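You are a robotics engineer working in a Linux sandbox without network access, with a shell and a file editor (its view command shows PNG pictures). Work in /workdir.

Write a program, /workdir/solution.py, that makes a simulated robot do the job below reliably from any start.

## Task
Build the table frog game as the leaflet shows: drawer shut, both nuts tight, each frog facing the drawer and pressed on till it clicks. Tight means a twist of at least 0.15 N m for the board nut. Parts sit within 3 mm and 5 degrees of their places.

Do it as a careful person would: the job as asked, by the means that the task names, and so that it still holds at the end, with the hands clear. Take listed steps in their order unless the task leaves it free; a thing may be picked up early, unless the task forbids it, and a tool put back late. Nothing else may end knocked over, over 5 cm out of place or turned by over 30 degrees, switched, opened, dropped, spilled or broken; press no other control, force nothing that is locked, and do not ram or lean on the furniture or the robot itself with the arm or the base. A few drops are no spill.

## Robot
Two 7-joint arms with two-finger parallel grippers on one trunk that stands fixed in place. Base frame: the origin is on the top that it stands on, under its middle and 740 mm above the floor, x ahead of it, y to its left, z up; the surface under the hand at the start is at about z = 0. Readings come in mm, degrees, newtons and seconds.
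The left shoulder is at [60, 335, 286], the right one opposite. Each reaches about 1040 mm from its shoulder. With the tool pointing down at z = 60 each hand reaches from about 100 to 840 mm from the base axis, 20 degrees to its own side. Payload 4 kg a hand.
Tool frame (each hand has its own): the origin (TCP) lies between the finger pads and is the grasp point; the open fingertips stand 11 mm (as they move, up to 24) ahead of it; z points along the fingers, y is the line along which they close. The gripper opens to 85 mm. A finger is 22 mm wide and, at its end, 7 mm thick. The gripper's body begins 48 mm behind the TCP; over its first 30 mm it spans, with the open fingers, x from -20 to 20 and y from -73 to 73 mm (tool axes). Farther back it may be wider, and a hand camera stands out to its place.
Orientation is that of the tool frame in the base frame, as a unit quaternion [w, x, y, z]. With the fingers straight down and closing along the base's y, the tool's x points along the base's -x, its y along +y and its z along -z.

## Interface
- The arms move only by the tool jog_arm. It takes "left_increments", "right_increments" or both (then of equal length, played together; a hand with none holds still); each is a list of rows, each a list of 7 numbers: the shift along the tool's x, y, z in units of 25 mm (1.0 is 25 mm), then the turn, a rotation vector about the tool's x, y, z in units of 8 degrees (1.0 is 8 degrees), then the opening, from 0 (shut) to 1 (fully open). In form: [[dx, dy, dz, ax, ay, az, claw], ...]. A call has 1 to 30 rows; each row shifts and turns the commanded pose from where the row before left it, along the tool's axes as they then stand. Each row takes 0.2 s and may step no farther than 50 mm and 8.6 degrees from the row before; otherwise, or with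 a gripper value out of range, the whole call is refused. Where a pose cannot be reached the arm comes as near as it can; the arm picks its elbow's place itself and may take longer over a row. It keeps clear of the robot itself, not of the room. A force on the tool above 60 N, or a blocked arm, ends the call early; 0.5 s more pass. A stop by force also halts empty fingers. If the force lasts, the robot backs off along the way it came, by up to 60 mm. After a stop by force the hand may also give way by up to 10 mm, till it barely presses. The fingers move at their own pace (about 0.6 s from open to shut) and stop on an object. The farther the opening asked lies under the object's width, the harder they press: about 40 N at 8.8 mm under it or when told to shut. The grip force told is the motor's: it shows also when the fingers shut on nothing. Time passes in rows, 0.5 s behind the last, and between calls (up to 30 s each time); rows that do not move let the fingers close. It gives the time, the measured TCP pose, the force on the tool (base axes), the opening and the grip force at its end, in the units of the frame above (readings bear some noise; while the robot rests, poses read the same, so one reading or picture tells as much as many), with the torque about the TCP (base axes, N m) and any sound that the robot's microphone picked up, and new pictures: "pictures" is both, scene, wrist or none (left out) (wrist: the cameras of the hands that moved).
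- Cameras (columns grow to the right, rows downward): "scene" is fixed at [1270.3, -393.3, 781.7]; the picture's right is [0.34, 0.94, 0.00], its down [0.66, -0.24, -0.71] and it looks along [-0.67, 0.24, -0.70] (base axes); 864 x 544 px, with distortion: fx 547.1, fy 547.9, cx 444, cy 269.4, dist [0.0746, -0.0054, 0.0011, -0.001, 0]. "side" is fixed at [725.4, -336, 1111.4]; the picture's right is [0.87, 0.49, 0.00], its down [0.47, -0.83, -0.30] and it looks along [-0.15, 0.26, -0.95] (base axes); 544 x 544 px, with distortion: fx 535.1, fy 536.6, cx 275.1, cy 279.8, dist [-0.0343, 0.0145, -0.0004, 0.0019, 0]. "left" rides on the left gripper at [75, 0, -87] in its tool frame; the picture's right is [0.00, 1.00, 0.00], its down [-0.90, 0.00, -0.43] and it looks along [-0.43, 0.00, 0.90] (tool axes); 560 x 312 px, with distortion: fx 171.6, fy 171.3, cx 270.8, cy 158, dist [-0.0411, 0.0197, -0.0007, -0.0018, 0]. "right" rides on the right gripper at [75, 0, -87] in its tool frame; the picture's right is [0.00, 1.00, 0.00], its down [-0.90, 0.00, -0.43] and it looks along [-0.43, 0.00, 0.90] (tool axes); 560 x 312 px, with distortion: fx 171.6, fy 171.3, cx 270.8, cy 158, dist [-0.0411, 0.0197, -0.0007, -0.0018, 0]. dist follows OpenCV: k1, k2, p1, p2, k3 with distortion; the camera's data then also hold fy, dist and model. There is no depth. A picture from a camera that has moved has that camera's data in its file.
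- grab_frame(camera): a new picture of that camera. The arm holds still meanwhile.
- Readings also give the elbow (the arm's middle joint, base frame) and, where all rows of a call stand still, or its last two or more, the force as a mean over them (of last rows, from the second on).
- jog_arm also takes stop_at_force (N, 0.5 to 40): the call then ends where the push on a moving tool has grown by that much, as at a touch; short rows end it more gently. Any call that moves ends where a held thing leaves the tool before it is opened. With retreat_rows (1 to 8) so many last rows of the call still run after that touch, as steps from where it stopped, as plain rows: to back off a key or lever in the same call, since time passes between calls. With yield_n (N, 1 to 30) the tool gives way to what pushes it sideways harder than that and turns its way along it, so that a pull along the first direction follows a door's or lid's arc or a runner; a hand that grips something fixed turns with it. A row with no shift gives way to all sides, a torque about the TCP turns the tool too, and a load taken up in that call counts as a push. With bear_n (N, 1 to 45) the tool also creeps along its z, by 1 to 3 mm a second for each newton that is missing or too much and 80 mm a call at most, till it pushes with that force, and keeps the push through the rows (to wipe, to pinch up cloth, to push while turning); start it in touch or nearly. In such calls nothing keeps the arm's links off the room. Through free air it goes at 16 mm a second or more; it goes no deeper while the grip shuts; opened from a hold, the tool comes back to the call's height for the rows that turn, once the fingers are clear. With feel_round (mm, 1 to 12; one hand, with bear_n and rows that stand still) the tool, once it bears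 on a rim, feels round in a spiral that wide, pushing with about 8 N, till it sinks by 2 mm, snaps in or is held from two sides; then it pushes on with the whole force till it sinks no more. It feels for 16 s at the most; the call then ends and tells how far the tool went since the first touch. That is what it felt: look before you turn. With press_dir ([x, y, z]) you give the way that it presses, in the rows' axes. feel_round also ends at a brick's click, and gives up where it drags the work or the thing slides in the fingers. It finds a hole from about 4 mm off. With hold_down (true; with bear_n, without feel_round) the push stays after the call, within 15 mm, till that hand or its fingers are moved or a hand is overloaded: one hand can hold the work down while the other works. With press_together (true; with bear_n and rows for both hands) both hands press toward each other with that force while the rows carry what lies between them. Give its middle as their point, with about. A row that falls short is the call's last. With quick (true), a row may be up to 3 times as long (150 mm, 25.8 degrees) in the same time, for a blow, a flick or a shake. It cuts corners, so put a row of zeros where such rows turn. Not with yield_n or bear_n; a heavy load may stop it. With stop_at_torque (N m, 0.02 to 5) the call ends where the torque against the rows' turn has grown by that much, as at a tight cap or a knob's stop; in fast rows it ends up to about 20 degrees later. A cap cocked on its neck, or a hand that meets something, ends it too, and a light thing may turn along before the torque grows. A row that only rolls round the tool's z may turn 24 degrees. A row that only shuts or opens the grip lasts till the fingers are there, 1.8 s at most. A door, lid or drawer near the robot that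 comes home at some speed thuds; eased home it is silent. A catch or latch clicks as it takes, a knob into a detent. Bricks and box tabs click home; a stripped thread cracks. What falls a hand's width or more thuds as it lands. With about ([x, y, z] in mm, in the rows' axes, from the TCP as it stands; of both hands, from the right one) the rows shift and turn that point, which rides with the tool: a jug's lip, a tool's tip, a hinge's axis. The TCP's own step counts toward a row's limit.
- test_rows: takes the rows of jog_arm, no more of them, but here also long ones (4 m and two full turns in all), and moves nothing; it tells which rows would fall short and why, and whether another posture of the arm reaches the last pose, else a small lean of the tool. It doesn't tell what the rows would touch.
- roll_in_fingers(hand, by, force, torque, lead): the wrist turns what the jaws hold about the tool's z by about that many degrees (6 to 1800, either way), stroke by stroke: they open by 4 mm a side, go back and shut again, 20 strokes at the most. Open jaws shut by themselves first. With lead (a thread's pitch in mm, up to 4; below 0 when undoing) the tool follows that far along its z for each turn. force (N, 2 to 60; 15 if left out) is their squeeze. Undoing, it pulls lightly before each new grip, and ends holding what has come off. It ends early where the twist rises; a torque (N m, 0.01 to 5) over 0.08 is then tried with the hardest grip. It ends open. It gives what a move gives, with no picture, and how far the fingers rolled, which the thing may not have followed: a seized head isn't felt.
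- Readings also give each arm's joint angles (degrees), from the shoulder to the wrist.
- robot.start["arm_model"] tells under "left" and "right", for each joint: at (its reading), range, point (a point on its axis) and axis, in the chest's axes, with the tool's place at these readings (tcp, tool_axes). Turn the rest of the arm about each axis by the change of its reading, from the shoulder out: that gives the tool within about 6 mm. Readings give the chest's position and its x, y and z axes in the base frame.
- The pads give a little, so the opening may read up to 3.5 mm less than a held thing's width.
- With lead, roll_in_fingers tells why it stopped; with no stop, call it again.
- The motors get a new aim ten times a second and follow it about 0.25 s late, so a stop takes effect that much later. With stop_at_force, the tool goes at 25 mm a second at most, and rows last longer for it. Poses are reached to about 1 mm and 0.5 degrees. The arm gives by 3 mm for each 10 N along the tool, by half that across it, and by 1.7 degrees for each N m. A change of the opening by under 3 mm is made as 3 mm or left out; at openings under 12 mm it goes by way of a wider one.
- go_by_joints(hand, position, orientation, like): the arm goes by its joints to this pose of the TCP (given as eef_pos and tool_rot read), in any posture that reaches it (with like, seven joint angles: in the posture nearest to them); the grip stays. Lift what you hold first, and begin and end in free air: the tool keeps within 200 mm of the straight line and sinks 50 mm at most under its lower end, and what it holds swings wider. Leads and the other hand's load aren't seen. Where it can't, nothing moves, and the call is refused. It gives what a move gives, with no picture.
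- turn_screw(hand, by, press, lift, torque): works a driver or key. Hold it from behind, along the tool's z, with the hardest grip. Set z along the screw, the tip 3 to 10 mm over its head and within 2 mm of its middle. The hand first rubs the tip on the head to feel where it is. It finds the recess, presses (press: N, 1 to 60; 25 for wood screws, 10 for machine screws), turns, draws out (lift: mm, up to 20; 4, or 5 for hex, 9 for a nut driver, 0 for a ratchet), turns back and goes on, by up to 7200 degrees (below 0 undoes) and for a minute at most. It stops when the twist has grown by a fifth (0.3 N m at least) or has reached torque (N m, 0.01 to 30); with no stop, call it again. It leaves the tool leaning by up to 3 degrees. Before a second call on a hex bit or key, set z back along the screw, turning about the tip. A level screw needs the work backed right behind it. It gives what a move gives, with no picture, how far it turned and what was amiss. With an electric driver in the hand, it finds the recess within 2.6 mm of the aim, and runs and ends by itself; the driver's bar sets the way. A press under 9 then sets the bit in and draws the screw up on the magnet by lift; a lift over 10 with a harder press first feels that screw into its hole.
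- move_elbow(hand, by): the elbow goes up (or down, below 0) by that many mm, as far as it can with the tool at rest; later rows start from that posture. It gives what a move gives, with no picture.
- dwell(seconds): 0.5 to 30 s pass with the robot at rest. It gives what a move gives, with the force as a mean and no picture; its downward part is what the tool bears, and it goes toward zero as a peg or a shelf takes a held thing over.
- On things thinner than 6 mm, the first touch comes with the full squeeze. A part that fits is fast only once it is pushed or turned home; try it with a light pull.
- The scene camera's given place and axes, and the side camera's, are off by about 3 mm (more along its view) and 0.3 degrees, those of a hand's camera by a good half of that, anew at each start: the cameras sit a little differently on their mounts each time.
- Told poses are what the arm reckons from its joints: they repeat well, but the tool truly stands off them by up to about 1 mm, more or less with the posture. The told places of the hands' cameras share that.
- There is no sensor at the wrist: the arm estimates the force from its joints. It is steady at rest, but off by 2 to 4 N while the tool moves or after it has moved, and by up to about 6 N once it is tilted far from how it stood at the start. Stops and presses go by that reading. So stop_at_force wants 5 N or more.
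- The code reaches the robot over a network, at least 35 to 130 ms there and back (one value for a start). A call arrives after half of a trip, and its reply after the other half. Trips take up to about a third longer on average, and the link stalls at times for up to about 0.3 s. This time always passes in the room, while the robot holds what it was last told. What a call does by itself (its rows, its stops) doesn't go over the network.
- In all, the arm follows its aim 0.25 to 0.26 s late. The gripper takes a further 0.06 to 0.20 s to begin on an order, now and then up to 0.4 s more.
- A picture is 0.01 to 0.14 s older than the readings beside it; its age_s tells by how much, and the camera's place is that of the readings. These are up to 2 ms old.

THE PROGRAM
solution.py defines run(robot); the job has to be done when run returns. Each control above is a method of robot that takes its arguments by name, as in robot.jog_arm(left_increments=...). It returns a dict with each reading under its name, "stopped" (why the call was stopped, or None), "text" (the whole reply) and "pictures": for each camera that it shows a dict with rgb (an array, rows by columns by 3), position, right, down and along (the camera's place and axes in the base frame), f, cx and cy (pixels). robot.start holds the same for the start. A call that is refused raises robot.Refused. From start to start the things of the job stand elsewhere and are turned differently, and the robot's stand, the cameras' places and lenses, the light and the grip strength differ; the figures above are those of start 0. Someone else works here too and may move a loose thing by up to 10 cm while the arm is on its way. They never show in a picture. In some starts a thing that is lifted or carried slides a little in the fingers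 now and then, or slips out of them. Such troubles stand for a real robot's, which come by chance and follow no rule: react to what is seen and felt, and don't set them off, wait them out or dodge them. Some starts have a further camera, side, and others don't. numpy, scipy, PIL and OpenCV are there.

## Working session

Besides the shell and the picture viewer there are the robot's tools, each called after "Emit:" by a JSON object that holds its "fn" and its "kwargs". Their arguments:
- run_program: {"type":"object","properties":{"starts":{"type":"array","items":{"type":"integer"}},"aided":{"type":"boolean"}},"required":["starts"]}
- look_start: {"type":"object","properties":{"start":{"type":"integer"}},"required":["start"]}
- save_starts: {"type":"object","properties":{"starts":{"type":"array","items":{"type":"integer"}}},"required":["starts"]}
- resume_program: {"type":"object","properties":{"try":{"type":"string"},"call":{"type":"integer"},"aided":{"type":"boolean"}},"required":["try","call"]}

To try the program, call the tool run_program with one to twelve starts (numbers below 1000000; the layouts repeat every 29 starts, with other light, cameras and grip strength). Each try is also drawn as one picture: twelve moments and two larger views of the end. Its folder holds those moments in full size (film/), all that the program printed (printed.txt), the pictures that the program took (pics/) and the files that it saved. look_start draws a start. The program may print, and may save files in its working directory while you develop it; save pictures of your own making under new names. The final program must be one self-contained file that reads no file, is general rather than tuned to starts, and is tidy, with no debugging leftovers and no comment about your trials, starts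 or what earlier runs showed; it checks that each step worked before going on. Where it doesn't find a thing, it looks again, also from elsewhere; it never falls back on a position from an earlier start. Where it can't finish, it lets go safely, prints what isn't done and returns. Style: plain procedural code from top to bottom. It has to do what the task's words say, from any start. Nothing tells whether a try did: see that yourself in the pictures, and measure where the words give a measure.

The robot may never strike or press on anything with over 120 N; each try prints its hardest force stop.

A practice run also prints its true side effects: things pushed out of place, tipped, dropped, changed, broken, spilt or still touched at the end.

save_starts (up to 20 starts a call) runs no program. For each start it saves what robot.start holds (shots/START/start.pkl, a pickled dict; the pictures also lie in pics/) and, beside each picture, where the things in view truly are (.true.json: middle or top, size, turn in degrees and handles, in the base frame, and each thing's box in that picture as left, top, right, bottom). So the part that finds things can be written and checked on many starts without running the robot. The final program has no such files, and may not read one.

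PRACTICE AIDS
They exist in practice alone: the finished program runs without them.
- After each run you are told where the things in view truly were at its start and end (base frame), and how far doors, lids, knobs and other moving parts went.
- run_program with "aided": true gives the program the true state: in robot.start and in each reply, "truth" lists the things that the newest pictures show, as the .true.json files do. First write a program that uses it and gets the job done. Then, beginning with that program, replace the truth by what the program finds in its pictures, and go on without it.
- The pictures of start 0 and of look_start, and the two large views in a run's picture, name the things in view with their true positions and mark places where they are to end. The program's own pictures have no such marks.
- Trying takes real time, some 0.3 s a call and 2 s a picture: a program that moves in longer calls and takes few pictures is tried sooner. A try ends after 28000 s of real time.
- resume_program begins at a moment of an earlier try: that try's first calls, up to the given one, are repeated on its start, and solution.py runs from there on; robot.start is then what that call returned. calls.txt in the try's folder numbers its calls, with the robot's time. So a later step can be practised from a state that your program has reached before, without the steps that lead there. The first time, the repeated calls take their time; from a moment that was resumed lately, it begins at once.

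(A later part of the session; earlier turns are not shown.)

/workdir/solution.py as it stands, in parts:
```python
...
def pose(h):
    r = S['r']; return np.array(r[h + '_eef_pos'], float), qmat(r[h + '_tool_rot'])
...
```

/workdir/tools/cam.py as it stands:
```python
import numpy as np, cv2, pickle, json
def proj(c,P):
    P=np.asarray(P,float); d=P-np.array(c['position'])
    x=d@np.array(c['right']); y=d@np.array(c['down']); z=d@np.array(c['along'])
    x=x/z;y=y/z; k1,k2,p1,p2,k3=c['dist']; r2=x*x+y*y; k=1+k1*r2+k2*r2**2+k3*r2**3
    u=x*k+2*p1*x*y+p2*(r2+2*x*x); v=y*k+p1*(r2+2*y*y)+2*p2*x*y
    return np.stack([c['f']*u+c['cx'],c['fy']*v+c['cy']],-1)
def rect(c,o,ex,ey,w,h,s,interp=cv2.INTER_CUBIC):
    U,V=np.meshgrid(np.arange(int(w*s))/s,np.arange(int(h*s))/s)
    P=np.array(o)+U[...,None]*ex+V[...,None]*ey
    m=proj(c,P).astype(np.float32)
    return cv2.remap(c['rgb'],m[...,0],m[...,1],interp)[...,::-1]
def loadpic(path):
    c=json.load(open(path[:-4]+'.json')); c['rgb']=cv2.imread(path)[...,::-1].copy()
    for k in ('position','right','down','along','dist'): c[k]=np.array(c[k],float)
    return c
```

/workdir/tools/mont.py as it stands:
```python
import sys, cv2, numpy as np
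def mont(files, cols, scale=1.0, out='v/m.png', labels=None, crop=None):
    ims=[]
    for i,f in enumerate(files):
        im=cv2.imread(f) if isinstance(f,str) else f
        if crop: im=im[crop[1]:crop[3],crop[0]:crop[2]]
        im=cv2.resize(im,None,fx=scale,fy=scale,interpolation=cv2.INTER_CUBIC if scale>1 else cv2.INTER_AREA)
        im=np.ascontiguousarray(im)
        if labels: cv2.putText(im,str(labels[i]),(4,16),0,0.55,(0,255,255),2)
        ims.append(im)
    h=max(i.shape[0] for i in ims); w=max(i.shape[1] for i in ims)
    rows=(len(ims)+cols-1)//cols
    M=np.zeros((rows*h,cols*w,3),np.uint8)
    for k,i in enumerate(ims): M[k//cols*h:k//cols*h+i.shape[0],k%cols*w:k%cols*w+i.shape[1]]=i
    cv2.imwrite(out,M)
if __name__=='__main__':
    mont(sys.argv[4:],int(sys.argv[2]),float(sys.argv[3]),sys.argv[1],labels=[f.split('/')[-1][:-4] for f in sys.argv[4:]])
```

View /workdir/v/m.png

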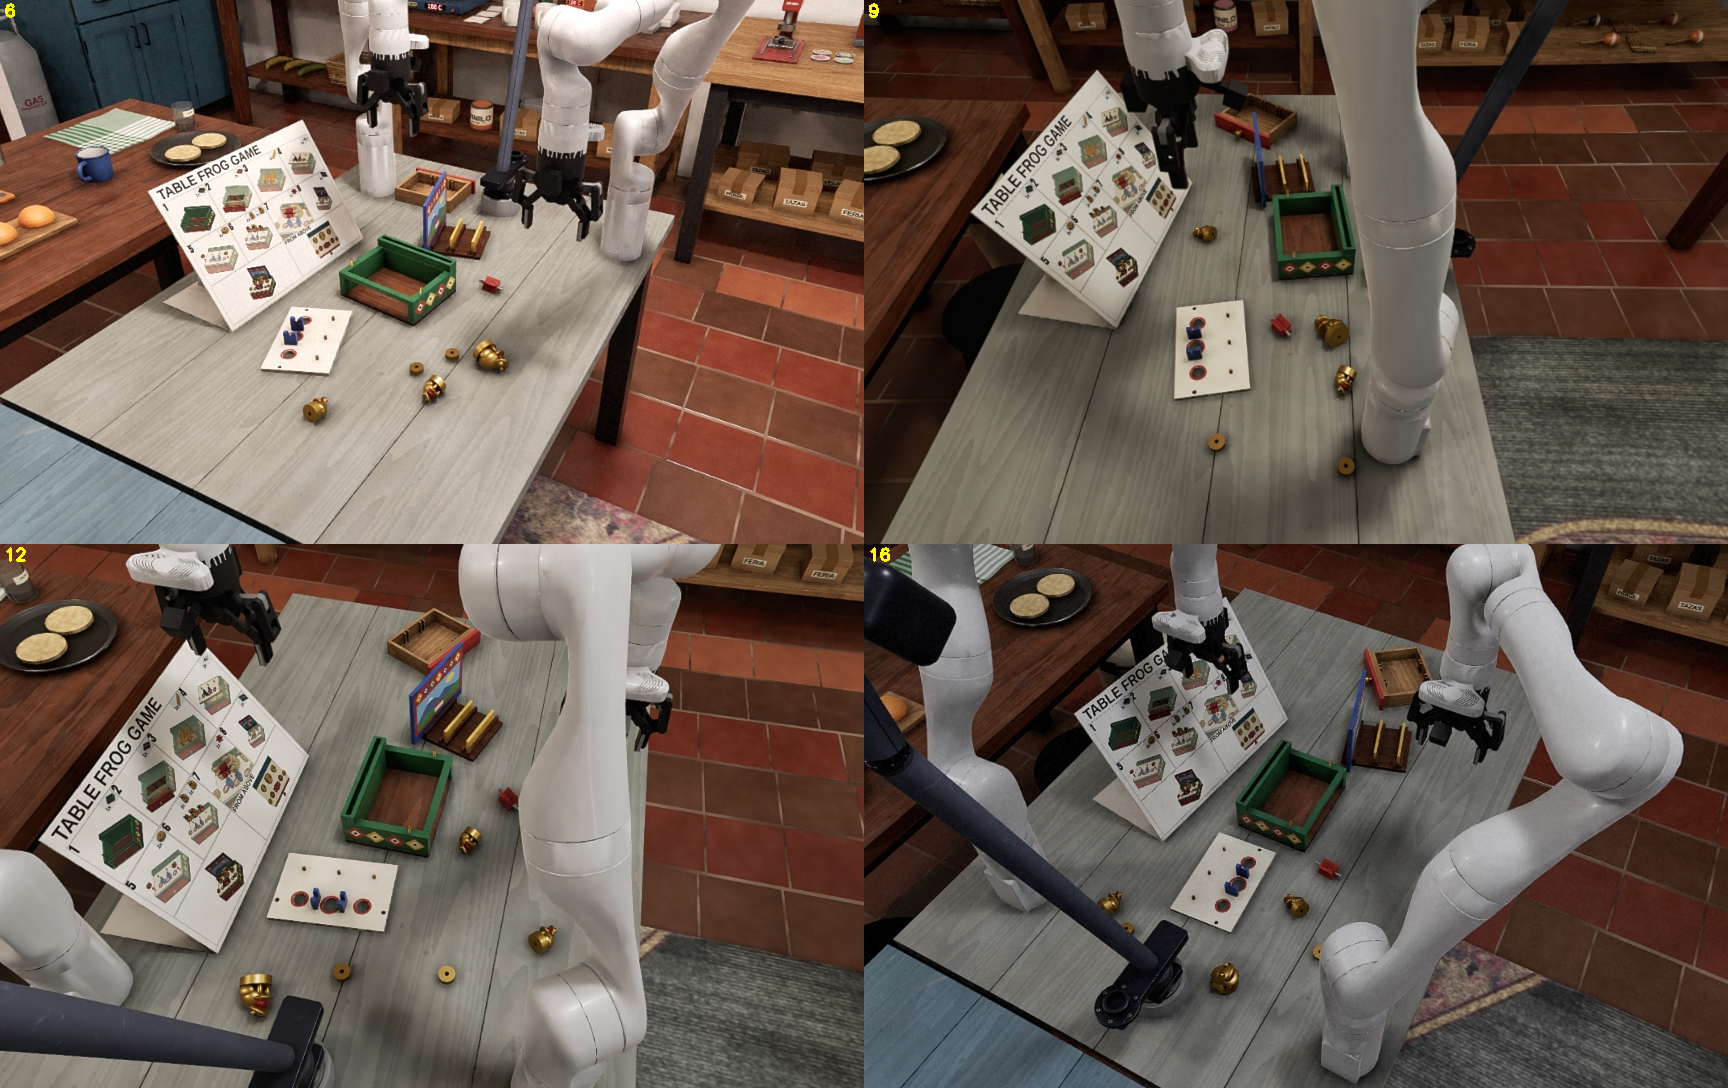

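```bash
cd /workdir; cat > dev/a_math.py <<'E'
import cv2
import numpy as np
from scipy import ndimage
from scipy.spatial.transform import Rotation

HANDS = ("left", "right")
UP = np.array([0.0, 0.0, 1.0])
S = {}  # what the program knows: the last readings, the places of things, what the hands hold


# ---------------------------------------------------------------- poses (4 x 4, mm and degrees)

def unit(v):
    v = np.asarray(v, float)
    return v / np.maximum(np.linalg.norm(v, axis=-1, keepdims=True), 1e-9)


def shift(x=0.0, y=0.0, z=0.0):
    T = np.eye(4)
    T[:3, 3] = x, y, z
    return T


def turn(axis, degrees):
    T = np.eye(4)
    axis = np.eye(3)["xyz".index(axis)] if isinstance(axis, str) else unit(axis)
    T[:3, :3] = Rotation.from_rotvec(axis * np.radians(degrees)).as_matrix()
    return T


def flat(x, y, yaw, z=0.0):
    return shift(x, y, z) @ turn("z", yaw)


def inv(T):
    return np.linalg.inv(T)


def apply(T, points):
    return np.asarray(points, float) @ T[:3, :3].T + T[:3, 3]


def yaw_of(T):
    return float(np.degrees(np.arctan2(T[1, 0], T[0, 0])))


def wrap(degrees):
    return (degrees + 180.0) % 360.0 - 180.0


def rotvec(T):
    return np.degrees(Rotation.from_matrix(T[:3, :3]).as_rotvec())


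def gap(A, B):
    """Distance and angle between two poses."""
    return float(np.linalg.norm(A[:3, 3] - B[:3, 3])), float(np.linalg.norm(rotvec(inv(A) @ B)))


def nudge(v):
    """The pose made of a shift v[:3] and a rotation vector v[3:]."""
    T = shift(*v[:3])
    T[:3, :3] = Rotation.from_rotvec(np.radians(v[3:])).as_matrix()
    return T


def blend(A, B, share):
    T = A @ nudge([0, 0, 0, *(rotvec(inv(A) @ B) * share)])
    T[:3, 3] = A[:3, 3] + (B[:3, 3] - A[:3, 3]) * share
    return T


def raised(T, height):
    return shift(0, 0, height) @ T


DOWN = turn("y", 180)  # fingers down, closing along y, the camera toward -x
E
cat > dev/b_kin.py <<'E'


# ---------------------------------------------------------------- the arms

def read_arm(model, chest):
    """Joint points and axes of an arm at zero angles, in the base frame."""
    points = np.array(model["point"] + [model["tcp"]], float)
    axes = unit(model["axis"] + model["tool_axes"])
    for i, angle in enumerate(model["at"]):
        R = turn(axes[i], -angle)[:3, :3]
        points[i + 1:] = (points[i + 1:] - points[i]) @ R.T + points[i]
        axes[i + 1:] = axes[i + 1:] @ R.T
    return {"points": points + chest, "axes": np.round(axes[:7]), "tool": np.round(axes[7:]).T,
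            "range": np.array(model["range"], float)}


def spin(axis, radians):
    K = np.cross(np.eye(3), axis)
    return np.eye(3) + np.sin(radians)[:, None, None] * K + (1 - np.cos(radians))[:, None, None] * (K @ K)


def forward(hand, Q):
    """For each row of joint angles: the joints' points, their axes and the tool's pose."""
    arm = S["arm"][hand]
    Q = np.radians(np.atleast_2d(Q))
    R = np.tile(np.eye(3), (len(Q), 1, 1))
    points, axes = [np.tile(arm["points"][0], (len(Q), 1))], []
    for i in range(7):
        axes.append(R @ arm["axes"][i])
        R = R @ spin(arm["axes"][i], Q[:, i])
        points.append(points[-1] + R @ (arm["points"][i + 1] - arm["points"][i]))
    T = np.tile(np.eye(4), (len(Q), 1, 1))
    T[:, :3, :3], T[:, :3, 3] = R @ arm["tool"], points[-1]
    return np.stack(points, 1), np.stack(axes, 1), T


def follow(hand, Q, T, rounds=4):
    """Moves each row of joint angles, by as little as will do, to its tool pose; tells which arrived."""
    Q = np.array(np.atleast_2d(Q), float)
    for i in range(rounds + 1):
        points, axes, now = forward(hand, Q)
        miss = np.concatenate([(T[..., :3, 3] - now[:, :3, 3]) / 300, Rotation.from_matrix(
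            T[..., :3, :3] @ now[:, :3, :3].transpose(0, 2, 1)).as_rotvec()], 1)
        if i < rounds:
            J = np.concatenate([np.cross(axes, points[:, 7:] - points[:, :7]) / 300, axes], 2)
            step = J @ np.linalg.solve(J.transpose(0, 2, 1) @ J + 1e-4 * np.eye(6), miss[..., None])
            Q += np.clip(np.degrees(step[..., 0]), -25, 25)
    return Q, np.linalg.norm(miss, axis=1) < 0.003


def joint_room(hand, Q):
    """Degrees left to the nearest joint limit; a stretched elbow counts as a limit."""
    low, high = S["arm"][hand]["range"].T
    return np.minimum(Q - low - [0, 0, 0, 6, 0, 0, 0], high - Q).min(-1)


def zyz(R, flip):
    first = np.arctan2(flip * R[:, 1, 2], flip * R[:, 0, 2])
    last = np.arctan2(flip * R[:, 2, 1], -flip * R[:, 2, 0])
    return np.degrees(np.stack([first, flip * np.arccos(np.clip(R[:, 2, 2], -1, 1)), last], 1))


def postures(hand, poses, swivels=(0, -15, 15, -30, 30, -50, 50, -70, 70)):
    """Postures that reach the tool poses, as the poses' indices and the joint angles."""
    arm = S["arm"][hand]
    poses = np.reshape(poses, (-1, 4, 4))
    shoulder = arm["points"][1]
    upper, fore, tool = np.diff(arm["points"][[1, 3, 5, 7], 2])
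    reach = poses[:, :3, 3] - tool * poses[:, :3, 2] - shoulder
    far = np.linalg.norm(reach, axis=1)
    index = np.repeat(np.flatnonzero((far < upper + fore - 1) & (far > 230)), len(swivels))
    if not len(index):
        return index, np.zeros((0, 7))
    swivel = np.radians(np.resize(swivels, len(index)))[:, None]
    reach, far = reach[index], far[index, None]
    n = reach / far
    u = unit(UP - n * n[:, 2:])
    along = (far ** 2 + upper ** 2 - fore ** 2) / (2 * far)
    elbow = along * n + np.sqrt(upper ** 2 - along ** 2) * (np.cos(swivel) * u + np.sin(swivel) * np.cross(n, u))
    z1, z2 = unit(elbow), unit(reach - elbow)
    y = unit(np.cross(z1, z2))
    bend = np.degrees(np.arccos(np.sum(z1 * z2, 1)))[:, None]
    wrist = np.stack([np.cross(y, z2), y, z2], 1) @ poses[index, :3, :3] @ arm["tool"].T
    Q = np.concatenate([np.hstack([zyz(np.stack([np.cross(y, z1), y, z1], 2), a), bend, zyz(wrist, b)])
                        for a in (1, -1) for b in (1, -1)]) * arm["axes"].sum(1)
    index = np.tile(index, 4)
    keep = joint_room(hand, Q) > 0
    if not keep.any():
        return index[keep], Q[keep]
    index = index[keep]
    Q, arrived = follow(hand, Q[keep], poses[index], 3)
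    keep = arrived & (joint_room(hand, Q) > 2)
    return index[keep], Q[keep]
E
cat > dev/x_dbg.py <<'E'


import pickle, time, sys
np.set_printoptions(precision=2, suppress=True, linewidth=170)
def P(T):
    return '[%.1f %.1f %.1f | yaw %.1f tilt %.1f]' % (*T[:3, 3], yaw_of(T), np.degrees(np.arccos(min(1, abs(T[2, 2])))))
def truth(name, r=None):
    return [t for t in (r or S['robot'].start)['truth'] if t['name'] == name]
E
cat > dev/t0.py <<'E'
def begin(robot):
    S['robot'] = robot; S['now'] = robot.start
    S['arm'] = {h: read_arm(robot.start['arm_model'][h], np.array(robot.start['chest position'])) for h in HANDS} if 'arm_model' in robot.start else None
def tool(h):
    w, x, y, z = S['now'][h + '_tool_rot']; T = shift(*S['now'][h + '_eef_pos']); T[:3, :3] = Rotation.from_quat([x, y, z, w]).as_matrix(); return T
def joints(h): return np.array(S['now'][h + '_joint angles'])
def go(h, T):
    i, Q = postures(h, T)
    if not len(Q): print('no posture', P(T)); return False
    pts = forward(h, Q)[0]
    cost = np.abs(Q - joints(h)).max(1) * 0.3 - pts[:, 3, 2] * 0.3 + 3 * np.maximum(0, 20 - joint_room(h, Q))
    q = Q[cost.argmin()]
    x, y, z, w = Rotation.from_matrix(T[:3, :3]).as_quat()
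    t0 = S['now']['t']; q0 = joints(h)
    try:
        S['now'] = S['robot'].go_by_joints(hand=h, position=T[:3, 3].tolist(), orientation=[w, x, y, z], like=q.tolist())
    except S['robot'].Refused as e:
        print('refused', e, q0, q); return False
    print('go', h, P(T), 'err %.1f %.2f' % gap(T, tool(h)), 'fk err %.1f %.2f' % gap(forward(h, joints(h))[2][0], tool(h)), 'q', q.round(), 'dq', (joints(h) - q).round(1), 'maxmove %.0f dt %.1f' % (np.abs(q - q0).max(), S['now']['t'] - t0), S['now']['stopped'])
    return True
def snap(cam, name):
    r = S['robot'].grab_frame(camera=cam)
    pickle.dump({'pic': r['pictures'][cam], 'r': {k: v for k, v in r.items() if k != 'pictures'}}, open(name + '.pkl', 'wb'))
def jog(h, rows, **kw):
    S['now'] = S['robot'].jog_arm(**{h + '_increments': rows}, **kw); return S['now']
E
cat dev/a_math.py dev/b_kin.py dev/x_dbg.py dev/t0.py > solution.py; cat >> solution.py <<'E'
def run(robot):
    begin(robot)
    h = 'right'
    go(h, flat(450, -250, 0, 200) @ DOWN)
    print(S['now']['text'])
    T0 = tool(h)
    for rows in ([[0,0,0,0,0,0,1]], [[0,0,0,0,0,0,1]]*3, [[.01,0,0,0,0,0,1]], [[.01,0,0,0,0,0,1]], [[.01,0,0,0,0,0,1]], [[.02,0,0,0,0,0,1]], [[.02,0,0,0,0,0,1]], [[-.04,0,0,0,0,0,1]], [[-.04,0,0,0,0,0,1]],
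                 [[0,.04,0,0,0,0,1]], [[0,.04,0,0,0,0,1]], [[0,0,.04,0,0,0,1]], [[0,0,.04,0,0,0,1]], [[0,0,.2,0,0,0,1]], [[0,0,.2,0,0,0,1]], [[0,0,.2,0,0,0,1]]*4, [[0,0,-1,0,0,0,1]]*2, [[0,0,1,0,0,0,1]]*2, [[0,0,0,0,0,0,1]]*3, [[0,0,0,0,0,.05,1]], [[0,0,0,0,0,.05,1]], [[0,0,0,.05,0,0,1]], [[1,0,0,0,0,0,1]]*2,[[-1,0,0,0,0,0,1]]*2,[[1,0,0,0,0,0,1]]*2,[[-1,0,0,0,0,0,1]]*2):
        A = tool(h); r = jog(h, rows); D = inv(A) @ tool(h)
        print('cmd', np.sum(rows, 0)[:6] * [25,25,25,8,8,8], 'did', D[:3, 3], rotvec(D), 'abs', (inv(T0) @ tool(h))[:3, 3], r['right_ft_force'], r['t'])
    for i in range(3):
        go(h, flat(450, -250, 0, 200) @ DOWN); print(P(tool(h)))
    c = flat(13, -180, -90)
    k = 0
    for x, y, yaw, z in ((0, 0, 90, 170), (0, 30, 90, 100), (0, 75, 90, 100), (30, 30, 90, 100), (0, 0, 0, 190), (0, 20, 45, 120), (0, 0, -90, 150), (0, -50, -90, 100)):
        if go(h, c @ flat(x, y, yaw, z) @ DOWN): snap(h, 'drw%d' % k)
        k += 1
    go(h, flat(250, -150, 0, 300) @ DOWN)
    go('left', flat(400, 200, 0, 300) @ DOWN)
    k = 0
    for T in (flat(300, -100, 160, 300) @ DOWN @ turn('y', -30), flat(250, -120, 150, 450) @ DOWN @ turn('y', -70), flat(200, -150, 140, 200) @ DOWN):
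        if go(h, T): snap(h, 'post%d' % k)
        k += 1
E
python3 - <<'E'
exec(open('/workdir/solution.py').read())
import pickle,time
class R: pass
r=R(); r.start=pickle.load(open('/workdir/shots/0/start.pkl','rb')); begin(r)
for h in HANDS:
    print(P(forward(h,joints(h))[2][0]),P(tool(h)))
    t=time.time(); i,Q=postures(h,tool(h)); print(time.time()-t,Q.round()[:6],len(Q))
E
```

```text
[424.6 176.2 318.0 | yaw -180.0 tilt 0.0] [424.8 176.3 318.4 | yaw 179.9 tilt 0.0]
0.0033495426177978516 [[  23.   12.    0.   90.   -0.   77.  158.]
 [ -11.   17.  -45.   89.   12.   79.  145.]
 [  58.   14.   45.   92.  -10.   78.  169.]
 [ -24.   25.  -69.   89.   24.   82.  133.]
 [ -27.   37.  -88.   89.   37.   90.  119.]
 [  78.   33.   93.   92.  -33.   90. -165.]] 30
[425.1 -175.6 330.7 | yaw -180.0 tilt 0.1] [424.9 -175.9 330.6 | yaw 180.0 tilt 0.0]
0.0025870800018310547 [[  23.   12.    0.   89.   -0.   80.  157.]
 [  58.   14.   46.   90.  -10.   81.  169.]
 [ -11.   17.  -45.   87.   12.   81.  145.]
 [ -23.   25.  -70.   87.   23.   84.  133.]
 [  78.   33.   93.   90.  -33.   91. -166.]
 [ -27.   36.  -89.   87.   36.   92.  120.]] 31
```

Emit:
{"fn": "run_program", "kwargs": {"starts": [6], "aided": true}}

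```text
start 6: the program ran to its end; ended at 60 s after 42 calls; force stops 0; side effects: none; picture: runs/005_start6/film.png
truly, at the start (base frame, mm): frog game cabinet middle [453.0, -27.0, 40.0], turned 83.0 degrees; lane drawer middle [13.0, -180.0, 19.0], turned -90.0 degrees; lane divider middle [197.0, 31.0, 26.0], turned -166.0 degrees; lane divider middle [209.0, -18.0, 26.0], turned -166.0 degrees; painted backboard middle [221.0, -67.0, 74.0], turned -166.0 degrees; hole board middle [667.0, -97.0, 19.0], turned 22.0 degrees; mill wheel middle [347.0, 136.0, 13.0], turned 83.0 degrees; board nut middle [649.0, 129.0, 7.0], turned -53.0 degrees; board nut middle [583.0, 167.0, 7.0], turned -61.0 degrees; big brass frog middle [570.0, 243.0, 19.0], turned 12.0 degrees; small brass frog middle [817.0, 37.0, 14.0], turned 122.0 degrees; small brass frog middle [691.0, 184.0, 14.0], turned -64.0 degrees; board holder middle [209.0, -18.0, 11.0], turned -166.0 degrees; leaflet middle [502.0, -326.0, 133.0], turned 177.0 degrees
truly, at the end (base frame, mm): frog game cabinet middle [453.0, -27.0, 40.0], turned 83.0 degrees; lane drawer middle [13.0, -180.0, 19.0], turned -90.0 degrees; lane divider middle [197.0, 31.0, 26.0], turned -166.0 degrees; lane divider middle [209.0, -18.0, 26.0], turned -166.0 degrees; painted backboard middle [221.0, -67.0, 74.0], turned -166.0 degrees; hole board middle [667.0, -97.0, 19.0], turned 22.0 degrees; mill wheel middle [347.0, 136.0, 13.0], turned 83.0 degrees; board nut middle [649.0, 129.0, 7.0], turned -53.0 degrees; board nut middle [583.0, 167.0, 7.0], turned -61.0 degrees; big brass frog middle [570.0, 243.0, 19.0], turned 12.0 degrees; small brass frog middle [817.0, 37.0, 14.0], turned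 122.0 degrees; small brass frog middle [691.0, 184.0, 14.0], turned -64.0 degrees; board holder middle [209.0, -18.0, 11.0], turned -166.0 degrees; leaflet middle [502.0, -326.0, 133.0], turned 177.0 degrees
 [50  0  0  0  0  0] did [50.2  -0.11 -0.6 ] [-0.   -0.46  0.  ] abs [49.65  3.2  30.7 ] [1.2, 0.7, -0.9] 24.4
cmd [-50   0   0   0   0   0] did [-50.6    0.01   0.51] [ 0.    0.46 -0.  ] abs [-0.96  2.8  30.8 ] [-0.2, 1.0, -1.6] 25.3
go right [450.0 -250.0 200.0 | yaw 180.0 tilt 0.0] err 0.7 0.20 fk err 0.6 0.17 q [-15.  23. -36. 104.  16.  58. 153.] dq [-1.3  0.5 -1.9 -0.1  1.   0.5 -1. ] maxmove 5 dt 1.1 None
[449.9 -250.7 200.1 | yaw 179.9 tilt 0.2]
go right [450.0 -250.0 200.0 | yaw 180.0 tilt 0.0] err 0.6 0.28 fk err 0.4 0.10 q [-15.  23. -36. 104.  16.  58. 153.] dq [-1.3  0.6 -1.9 -0.2  1.   0.5 -1.1] maxmove 2 dt 0.7 None
[449.9 -250.5 199.7 | yaw 179.9 tilt 0.3]
go right [450.0 -250.0 200.0 | yaw 180.0 tilt 0.0] err 0.6 0.28 fk err 0.4 0.10 q [-15.  23. -36. 104.  16.  58. 153.] dq [-1.3  0.6 -1.9 -0.2  1.   0.5 -1.1] maxmove 2 dt 0.8 None
[449.9 -250.5 199.7 | yaw 179.9 tilt 0.3]
go right [13.0 -180.0 170.0 | yaw 180.0 tilt 0.0] err 0.7 0.40 fk err 0.2 0.10 q [ 26. -22. -57. 143. -23.  52. 113.] dq [ 2.9  1.1  0.9  0.   1.3 -0.9 -2.6] maxmove 45 dt 2.9 None
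no posture [43.0 -180.0 100.0 | yaw 180.0 tilt 0.0]
no posture [88.0 -180.0 100.0 | yaw 180.0 tilt 0.0]
no posture [43.0 -210.0 100.0 | yaw 180.0 tilt 0.0]
go right [13.0 -180.0 190.0 | yaw 90.0 tilt 0.0] err 0.4 0.20 fk err 0.5 0.02 q [ 33. -23. -50. 140. -20.  57.  21.] dq [-0.5 -0.2  0.   0.1 -0.3  0.   0.6] maxmove 90 dt 5.3 None
no posture [33.0 -180.0 120.0 | yaw 135.0 tilt 0.0]
no posture [13.0 -180.0 150.0 | yaw 0.0 tilt 0.0]
no posture [-37.0 -180.0 100.0 | yaw 0.0 tilt 0.0]
go right [250.0 -150.0 300.0 | yaw 180.0 tilt 0.0] err 0.3 0.43 fk err 0.2 0.07 q [ -65.   10. -115.  111.    9.   73.  127.] dq [ 6.6  2.   4.  -0.2  2.1  0.6 -3.6] maxmove 106 dt 6.0 None
go left [400.0 200.0 300.0 | yaw 180.0 tilt 0.0] err 0.6 0.50 fk err 0.7 0.12 q [-22.  15. -54.  97.  13.  74. 145.] dq [ 0.8 -0.1  0.6 -0.   0.1  0.1  0.2] maxmove 17 dt 1.6 None
go right [300.0 -100.0 300.0 | yaw -20.0 tilt 30.0] err 0.5 0.27 fk err 0.3 0.16 q [ 51.  20.  36.  95. -28.  95. -30.] dq [-2.2 -0.4 -3.  -0.   0.6 -0.5 -0.7] maxmove 153 dt 8.5 None
go right [250.0 -120.0 450.0 | yaw -30.0 tilt 70.0] err 0.6 0.13 fk err 0.5 0.13 q [142. -42. 101.  92. -26. 100. -76.] dq [-0.  -0.3 -0.2  0.   0.1 -0.2 -0.2] maxmove 93 dt 4.9 None
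go right [200.0 -150.0 200.0 | yaw -40.0 tilt 0.0] err 0.2 0.26 fk err 0.4 0.10 q [ 133.  -15.   70.  133.   17.   54. -114.] dq [-6.8  3.7 -3.7 -0.  -4.2 -1.1  6. ] maxmove 46 dt 3.2 None
```

```bash
cd /workdir; cat $(ls -d runs/* | tail -1)/printed.txt | cut -c1-260
```

```text
go right [450.0 -250.0 200.0 | yaw 180.0 tilt 0.0] err 1.0 0.16 fk err 0.8 0.07 q [-15.  23. -36. 104.  16.  58. 153.] dq [-0.4  0.2 -0.3 -0.   0.2 -0.  -0.2] maxmove 40 dt 2.6 None
t: 2.6
left_eef_pos: [500.2, 313.0, 275.1]
left_tool_rot: [0.0, 0.0, 1.0, 0.0]
left_ft_force: [0.0, 0.0, 0.1]
left_torque: [0.01, -0.01, 0.0]
left_gripper_width: 85.2
left_grip_force: 0.0
left_joint angles: [-36.2, 32.5, -63.1, 86.9, 29.3, 78.7, 150.9]
left_elbow: [233.0, 468.0, 644.0]
right_eef_pos: [449.9, -250.5, 199.1]
right_tool_rot: [-0.001, 0.001, 1.0, 0.0]
right_ft_force: [0.9, 0.7, -0.9]
right_torque: [-0.16, 0.19, 0.02]
right_gripper_width: 85.2
right_grip_force: 0.0
right_joint angles: [-15.5, 23.4, -36.5, 103.8, 16.1, 58.1, 152.5]
right_elbow: [216.1, -380.1, 674.1]
chest position: [0.1, -0.0, 285.8]
chest axes: [[1.0, 0.0, 0.0], [0.0, 1.0, 0.0], [0.0, 0.0, 1.0]]
cmd [0 0 0 0 0 0] did [-0.2  0.3 -0.3] [-0.   -0.11  0.  ] abs [-0.2  0.3 -0.3] [0.9, 0.6, -0.9] 3.4
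cmd [0 0 0 0 0 0] did [0. 0. 0.] [0. 0. 0.] abs [-0.2  0.3 -0.3] [0.9, 0.7, -0.9] 4.5
cmd [0.25 0.   0.   0.   0.   0.  ] did [0. 0. 0.] [0. 0. 0.] abs [-0.2  0.3 -0.3] [0.9, 0.7, -0.9] 5.3
cmd [0.25 0.   0.   0.   0.   0.  ] did [0. 0. 0.] [0. 0. 0.] abs [-0.2  0.3 -0.3] [1.0, 0.7, -0.9] 6.1
cmd [0.25 0.   0.   0.   0.   0.  ] did [0. 0. 0.] [0. 0. 0.] abs [-0.2  0.3 -0.3] [0.9, 0.7, -0.8] 6.9
cmd [0.5 0.  0.  0.  0.  0. ] did [ 1.4  0.4 -0.1] [0. 0. 0.] abs [ 1.2  0.7 -0.4] [1.2, 0.4, -1.0] 7.6
cmd [0.5 0.  0.  0.  0.  0. ] did [-0.1  0.   0.1] [0. 0. 0.] abs [ 1.1  0.7 -0.3] [1.2, 0.3, -1.0] 8.4
cmd [-1.  0.  0.  0.  0.  0.] did [ 0. -0.  0.] [0. 0. 0.] abs [ 1.1  0.7 -0.3] [1.2, 0.2, -1.0] 9.2
cmd [-1.  0.  0.  0.  0.  0.] did [-1.3 -0.6  0.1] [0. 0. 0.] abs [-0.2  0.1 -0.2] [1.0, 0.0, -1.0] 10.0
cmd [0. 1. 0. 0. 0. 0.] did [-0.3  1.6 -1. ] [0. 0. 0.] abs [-0.49  1.7  -1.2 ] [0.5, -0.4, -1.1] 10.7
cmd [0. 1. 0. 0. 0. 0.] did [ 0.6  0.8 -0.1] [ 0.    0.   -0.11] abs [ 0.11  2.5  -1.3 ] [0.6, -0.4, -1.2] 11.5
cmd [0. 0. 1. 0. 0. 0.] did [-0.4  0.2  1.3] [0.   0.   0.11] abs [-0.29  2.7  -0.  ] [0.5, -0.5, -0.7] 12.3
cmd [0. 0. 1. 0. 0. 0.] did [-0.1 -0.1  1.2] [0. 0. 0.] abs [-0.4  2.6  1.2] [0.3, -0.4, -0.6] 13.1
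cmd [0. 0. 5. 0. 0. 0.] did [-0.7  0.   4.7] [ 0.    0.   -0.11] abs [-1.11  2.6   5.9 ] [0.7, 0.1, -0.5] 13.8
cmd [0. 0. 5. 0. 0. 0.] did [ 0.3 -0.4  4.9] [0. 0. 0.] abs [-0.82  2.2  10.8 ] [0.2, -0.1, -0.9] 14.6
cmd [ 0.  0. 20.  0.  0.  0.] did [ 0.8 -0.1 20.2] [0.   0.11 0.  ] abs [-0.06  2.1  31.  ] [0.1, 0.0, -0.4] 16.0
cmd [  0   0 -50   0   0   0] did [ -0.3   0.5 -50.2] [ 0.   -0.23  0.  ] abs [ -0.36   2.6  -19.2 ] [-0.1, 1.1, -1.9] 17.0
cmd [ 0  0 50  0  0  0] did [ 0.4  0.2 50.7] [0.   0.23 0.  ] abs [-0.16  2.8  31.5 ] [0.2, 1.5, -1.1] 17.9
cmd [0 0 0 0 0 0] did [ 0.2 -0.1 -0.4] [-0.   -0.11  0.11] abs [ 0.04  2.7  31.1 ] [0.3, 1.5, -1.0] 19.1
cmd [0.  0.  0.  0.  0.  0.4] did [0.  0.  0.2] [0.   0.   0.46] abs [ 0.04  2.7  31.3 ] [0.4, 1.7, -1.1] 19.9
cmd [0.  0.  0.  0.  0.  0.4] did [-0.   0.  -0.2] [0. 0. 0.] abs [ 0.04  2.7  31.1 ] [0.3, 1.8, -1.1] 20.6
cmd [0.  0.  0.  0.4 0.  0. ] did [-0.   0.   0.1] [0. 0. 0.] abs [ 0.04  2.7  31.2 ] [0.4, 1.8, -1.1] 21.4
cmd [50  0  0  0  0  0] did [49.5  0.2  0. ] [ 0.46 -0.35  0.  ] abs [49.54  3.3  31.3 ] [0.8, 1.6, -1.6] 22.4
cmd [-50   0   0   0   0   0] did [-50.1   0.    0.4] [ 0.    0.46 -0.  ] abs [-0.56  2.9  31.3 ] [-0.1, 2.3, -1.1] 23.4
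cmd [50  0  0  0  0  0] did [50.2  -0.11 -0.6 ] [-0.   -0.46  0.  ] abs [49.65  3.2  30.7 ] [1.2, 0.7, -0.9] 24.4
cmd [-50   0   0   0   0   0] did [-50.6    0.01   0.51] [ 0.    0.46 -0.  ] abs [-0.96  2.8  30.8 ] [-0.2, 1.0, -1.6] 25.3
go right [450.0 -250.0 200.0 | yaw 180.0 tilt 0.0] err 0.7 0.20 fk err 0.6 0.17 q [-15.  23. -36. 104.  16.  58. 153.] dq [-1.3  0.5 -1.9 -0.1  1.   0.5 -1. ] maxmove 5 dt 1.1 None
[449.9 -250.7 200.1 | yaw 179.9 tilt 0.2]
go right [450.0 -250.0 200.0 | yaw 180.0 tilt 0.0] err 0.6 0.28 fk err 0.4 0.10 q [-15.  23. -36. 104.  16.  58. 153.] dq [-1.3  0.6 -1.9 -0.2  1.   0.5 -1.1] maxmove 2 dt 0.7 None
[449.9 -250.5 199.7 | yaw 179.9 tilt 0.3]
go right [450.0 -250.0 200.0 | yaw 180.0 tilt 0.0] err 0.6 0.28 fk err 0.4 0.10 q [-15.  23. -36. 104.  16.  58. 153.] dq [-1.3  0.6 -1.9 -0.2  1.   0.5 -1.1] maxmove 2 dt 0.8 None
[449.9 -250.5 199.7 | yaw 179.9 tilt 0.3]
go right [13.0 -180.0 170.0 | yaw 180.0 tilt 0.0] err 0.7 0.40 fk err 0.2 0.10 q [ 26. -22. -57. 143. -23.  52. 113.] dq [ 2.9  1.1  0.9  0.   1.3 -0.9 -2.6] maxmove 45 dt 2.9 None
no posture [43.0 -180.0 100.0 | yaw 180.0 tilt 0.0]
no posture [88.0 -180.0 100.0 | yaw 180.0 tilt 0.0]
no posture [43.0 -210.0 100.0 | yaw 180.0 tilt 0.0]
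go right [13.0 -180.0 190.0 | yaw 90.0 tilt 0.0] err 0.4 0.20 fk err 0.5 0.02 q [ 33. -23. -50. 140. -20.  57.  21.] dq [-0.5 -0.2  0.   0.1 -0.3  0.   0.6] maxmove 90 dt 5.3 None
no posture [33.0 -180.0 120.0 | yaw 135.0 tilt 0.0]
no posture [13.0 -180.0 150.0 | yaw 0.0 tilt 0.0]
no posture [-37.0 -180.0 100.0 | yaw 0.0 tilt 0.0]
go right [250.0 -150.0 300.0 | yaw 180.0 tilt 0.0] err 0.3 0.43 fk err 0.2 0.07 q [ -65.   10. -115.  111.    9.   73.  127.] dq [ 6.6  2.   4.  -0.2  2.1  0.6 -3.6] maxmove 106 dt 6.0 None
go left [400.0 200.0 300.0 | yaw 180.0 tilt 0.0] err 0.6 0.50 fk err 0.7 0.12 q [-22.  15. -54.  97.  13.  74. 145.] dq [ 0.8 -0.1  0.6 -0.   0.1  0.1  0.2] maxmove 17 dt 1.6 None
go right [300.0 -100.0 300.0 | yaw -20.0 tilt 30.0] err 0.5 0.27 fk err 0.3 0.16 q [ 51.  20.  36.  95. -28.  95. -30.] dq [-2.2 -0.4 -3.  -0.   0.6 -0.5 -0.7] maxmove 153 dt 8.5 None
go right [250.0 -120.0 450.0 | yaw -30.0 tilt 70.0] err 0.6 0.13 fk err 0.5 0.13 q [142. -42. 101.  92. -26. 100. -76.] dq [-0.  -0.3 -0.2  0.   0.1 -0.2 -0.2] maxmove 93 dt 4.9 None
go right [200.0 -150.0 200.0 | yaw -40.0 tilt 0.0] err 0.2 0.26 fk err 0.4 0.10 q [ 133.  -15.   70.  133.   17.   54. -114.] dq [-6.8  3.7 -3.7 -0.  -4.2 -1.1  6. ] maxmove 46 dt 3.2 None
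```

```bash
cd /workdir
cat > tools/show.py <<'E'
import sys,pickle,glob; sys.path.insert(0,'/workdir/tools')
from mont import mont
run=glob.glob('/workdir/runs/%03d_*'%int(sys.argv[1]))[0]
def get(n):
    import os
    if os.path.exists(f'{run}/{n}.pkl'): return pickle.load(open(f'{run}/{n}.pkl','rb'))['pic']['rgb'][...,::-1].copy()
    return (glob.glob(f'{run}/pics/{n}*.png')+glob.glob(f'{run}/{n}*.png'))[0]
mont([get(n) for n in sys.argv[4:]],int(sys.argv[2]),float(sys.argv[3]),'/workdir/v/m.png',labels=sys.argv[4:])
E
python3 tools/show.py 5 2 1.4 drw0 drw4 post0 post1
```

```text
(no output)
```

View /workdir/v/m.png

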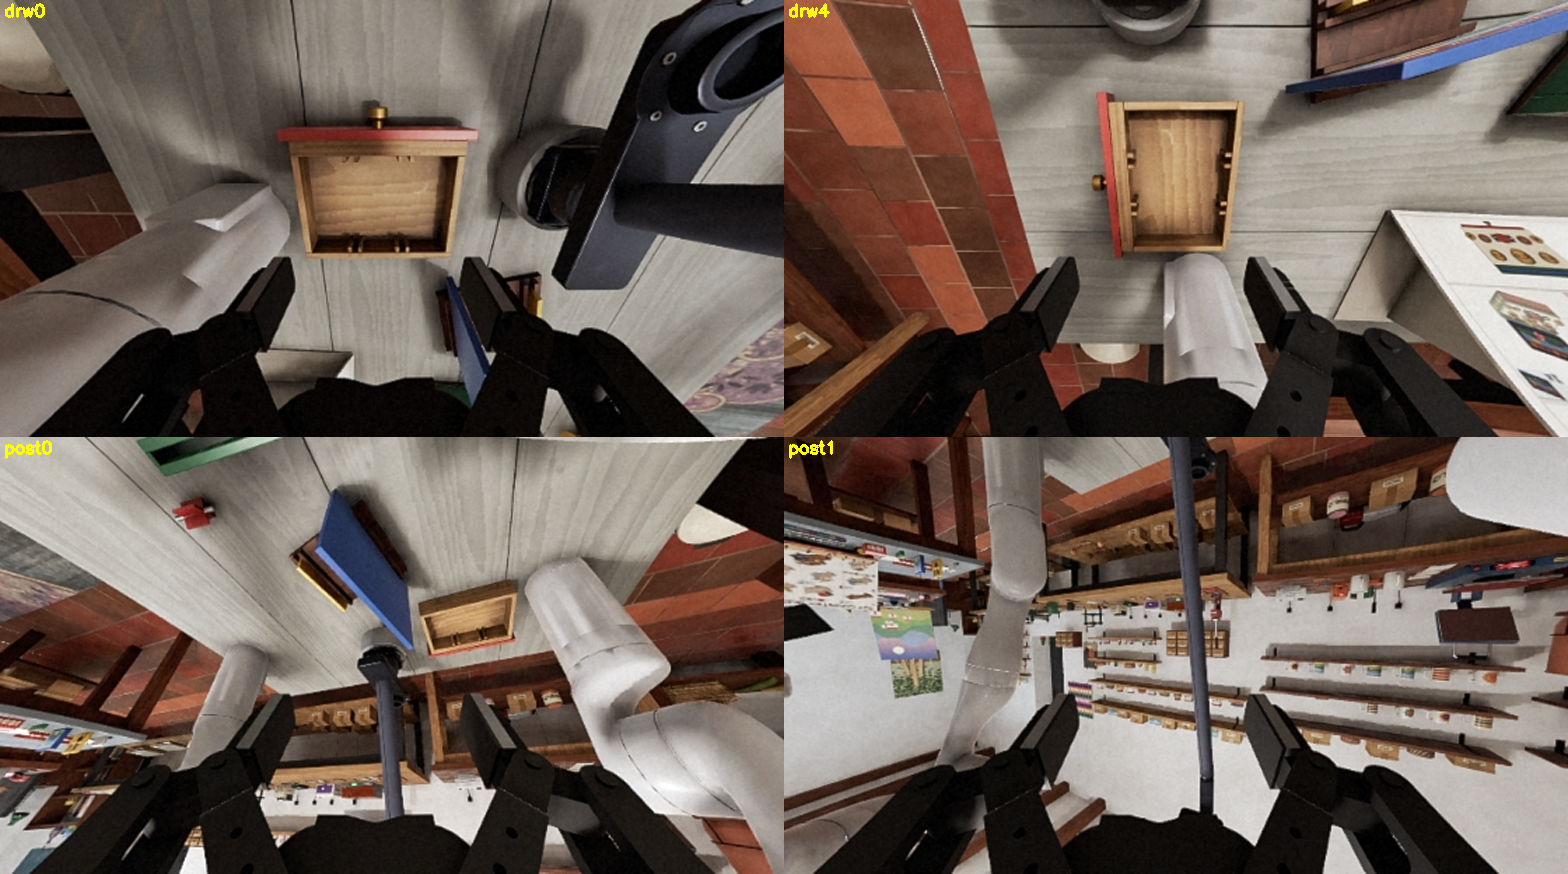

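```bash
cd /workdir; cat >> tools/cam.py <<'E'
import glob
np.set_printoptions(precision=1,suppress=True,linewidth=160)
def L(run,n): return pickle.load(open(glob.glob('/workdir/runs/%03d_*'%run)[0]+f'/{n}.pkl','rb'))['pic']
def SH(s,c='scene'): return pickle.load(open(f'/workdir/shots/{s}/start.pkl','rb'))['pictures'][c]
def ray(c,u,v):
    K=np.array([[c['f'],0,c['cx']],[0,c['fy'],c['cy']],[0,0,1.]])
    x,y=cv2.undistortPointsIter(np.array([[[u,v]]],float),K,np.array(c['dist'],float),None,None,(3,50,1e-6))[0,0]
    d=x*np.array(c['right'])+y*np.array(c['down'])+np.array(c['along']); return d/np.linalg.norm(d)
def tri(*obs):
    A=np.zeros((3,3));b=np.zeros(3)
    for c,u,v in obs:
        d=ray(c,u,v);M=np.eye(3)-np.outer(d,d);A+=M;b+=M@c['position']
    p=np.linalg.solve(A,b); return p,[np.linalg.norm(proj(c,p)-[u,v]).round(1) for c,u,v in obs]
def onz(c,u,v,z):
    d=ray(c,u,v); return c['position']+d*(z-c['position'][2])/d[2]
E
python3 - <<'E'
import sys; sys.path.insert(0,'tools')
from cam import *
d0=L(5,'drw0');p1=L(5,'post1');s16=SH(16);s12=SH(12)
print('corner R',tri((s16,324,386),(s12,321,462),(d0,555/1.4,272/1.4)))
print('corner L',tri((s16,304,377),(s12,283,454),(d0,620/1.4,290/1.4)))
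print('pole foot',tri((s16,288,416),(s12,290,511),(d0,622/1.4,205/1.4)))
print('pole joint',tri((s16,21,213),(p1,301,243.5)))
print('ring',tri((s16,251,460),(d0,745/1.4,65/1.4)))
print('foot',onz(d0,497/1.4,175/1.4,25),onz(d0,545/1.4,124/1.4,25))
print('base', onz(d0,290/1.4,215/1.4,0),onz(d0,268/1.4,183/1.4,0),onz(d0,222/1.4,183/1.4,0))
E
```

```text
corner R (array([87.1, -6.8, 70.6]), [np.float64(4.9), np.float64(3.7), np.float64(3.1)])
corner L (array([78.1, 28.6, 99.7]), [np.float64(3.8), np.float64(5.3), np.float64(0.5)])
pole foot (array([ 7.6,  1.9, 95.9]), [np.float64(4.0), np.float64(3.2), np.float64(5.8)])
pole joint (array([-160.3,    1.9,  735.8]), [np.float64(4.9), np.float64(1.2)])
ring (array([-79.2,   5.4, 111.1]), [np.float64(1.0), np.float64(2.0)])
foot [ -2.4 -63.7  25. ] [-50.1 -29.1  25. ]
base [  52.8 -284.8    0. ] [  14.  -303.2    0. ] [  13.9 -354.8    0. ]
```

```bash
cd /workdir; python3 - <<'E'
import sys; sys.path.insert(0,'tools')
from cam import *
exec(open('dev/a_math.py').read())
def loc(T,r): return apply(inv(T),r[0]),r[1]
def t(T,name,*obs,s=1.7):
    p,e=tri(*[(c,u/s,v/s) for c,u,v in obs]); print(name,apply(inv(T),p),[float(x) for x in e])
c0,c1,c2,c8=[L(4,'cab%d'%i) for i in (0,1,2,8)]
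T=flat(471,63,19)
t(T,'outer FR',(c0,379,309),(c2,322,742-530),(c8,1309-952,829-530))
t(T,'inner FR',(c0,390,297),(c2,345,716-530),(c8,1334-952,834-530))
t(T,'outer FL',(c0,348,67),(c8,1588-952,672-530))
t(T,'inner FL',(c0,370,89),(c8,1565-952,708-530))
t(T,'ridge top FR',(c0,522,321),(c2,568,751-530),(c8,1413-952,952-530))
t(T,'ridge top BR',(c0,546,321),(c2,613,751-530),(c8,1421-952,974-530))
t(T,'ridge top FL',(c0,546,60),(c8,1654-952,854-530))
t(T,'stud top R',(c0,414,310),(c2,375,736-530),(c8,1340-952,873-530))
t(T,'stud top L',(c0,393,73),(c8,1610-952,737-530))
for n,u,v,z in (('slot',558,67,80),('slot',571,67,80),('ridge base',537,89,60),('floor',392,275,6),('floor',512,275,6)): print(n,apply(inv(T),onz(c0,u/1.7,v/1.7,z)))
print('board')
T=flat(212,103,-12); b0,b1,b2,b5=[L(4,'brd%d'%i) for i in (0,1,2,5)]
t(T,'corner',(b0,388,270),(b2,344,761-530),(b5,275,1261-1060))
t(T,'corner',(b0,531,271),(b2,574,763-530))
t(T,'hole',(b0,425,262),(b2,403,748-530),(b5,301,1318-1060))
t(T,'ring',(b0,430,223),(b2,410,673-530),(b5,366,1327-1060))
t(T,'ring mid',(b0,423,153),(b1,1353-952,164),(b5,458,1321-1060))
t(T,'peg',(b0,501,235),(b2,530,694-530),(b5,362,1413-1060))
t(T,'peg mid',(b0,506,156),(b1,1479-952,169),(b5,458,1414-1060))
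t(T,'fork',(b1,1316-952,234),(b2,347,592-530),(b5,402,1327-1060))
t(T,'fork',(b1,1375-952,235),(b2,415,593-530),(b5,402,1368-1060))
print('drawer');T=flat(13,-180,-90);d0=L(5,'drw0');d4=L(5,'drw4')
def td(n,a,b): t(T,n,(d0,*a),(d4,b[0]-784,b[1]),s=1.4)
td('red',(278,128),(1113,258)); td('red',(478,131),(1098,93));td('back',(306,257),(1227,252));td('back',(450,257),(1244,101));td('knob',(377,113),(1098,182))
for n,u,v in (('in',303,154),('in',453,156),('in',314,250),('in',442,250),('fw',289,141),('fw',467,142),('rib',345,248),('rib',360,248),('rib',395,248),('rib',409,248)): print(n,apply(inv(T),onz(d0,u/1.4,v/1.4,34)))
E
```

```text
outer FR [ 92.6 -74.7  62. ] [0.3, 0.9, 0.6]
inner FR [ 80.3 -62.3  60.7] [1.0, 1.8, 0.6]
outer FL [-94.5 -74.1  61.7] [0.5, 0.6]
inner FL [-80.9 -61.5  58.2] [1.2, 1.4]
ridge top FR [93.2 54.3 73.4] [1.8, 2.1, 3.3]
ridge top BR [93.3 74.5 77.9] [0.3, 0.5, 0.0]
ridge top FL [-95.5  51.2  75.3] [0.2, 0.2]
stud top R [ 86.9 -41.4  74.1] [1.3, 1.2, 1.1]
stud top L [-88.6 -41.9  76.8] [0.3, 0.4]
slot [-91.4  57.7  80. ]
slot [-91.5  65.4  80. ]
ridge base [-82.2  50.7  60. ]
floor [ 85.3 -74.5   6. ]
floor [84.5 54.7  6. ]
board
corner [ 94.2 -63.1   8.9] [0.5, 0.5, 1.0]
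corner [96.4 61.7  5.6] [0.1, 0.2]
hole [ 87.3 -31.    8.6] [0.3, 0.4, 0.2]
ring [ 51.8 -25.2   8.4] [0.5, 1.0, 0.3]
ring mid [ -0.7 -28.5   6.5] [0.2, 0.8, 0.8]
peg [60.  31.5 14.9] [0.2, 0.5, 0.4]
peg mid [ 0.1 31.8 14.7] [0.3, 0.4, 0.0]
fork [ 24.3 -39.8  38.8] [1.0, 0.9, 0.5]
fork [ 25.5 -16.2  36.9] [1.3, 2.4, 2.0]
drawer
red [ 86.5 -59.1  39.9] [0.1, 0.1]
red [-86.3 -57.3  35. ] [0.3, 0.3]
back [81.8 76.2 34. ] [0.3, 0.3]
back [-79.5  75.1  33.6] [0.5, 0.7]
knob [  1.6 -71.2  17.5] [1.0, 0.8]
in [ 69.7 -36.4  34. ]
in [-67.1 -35.1  34. ]
in [71.4 66.5 34. ]
in [-68.7  66.3  34. ]
fw [ 80.7 -47.8  34. ]
fw [-78.1 -47.6  34. ]
rib [37.3 63.8 34. ]
rib [21.  63.7 34. ]
rib [-17.   63.7  34. ]
rib [-32.3  63.7  34. ]
```

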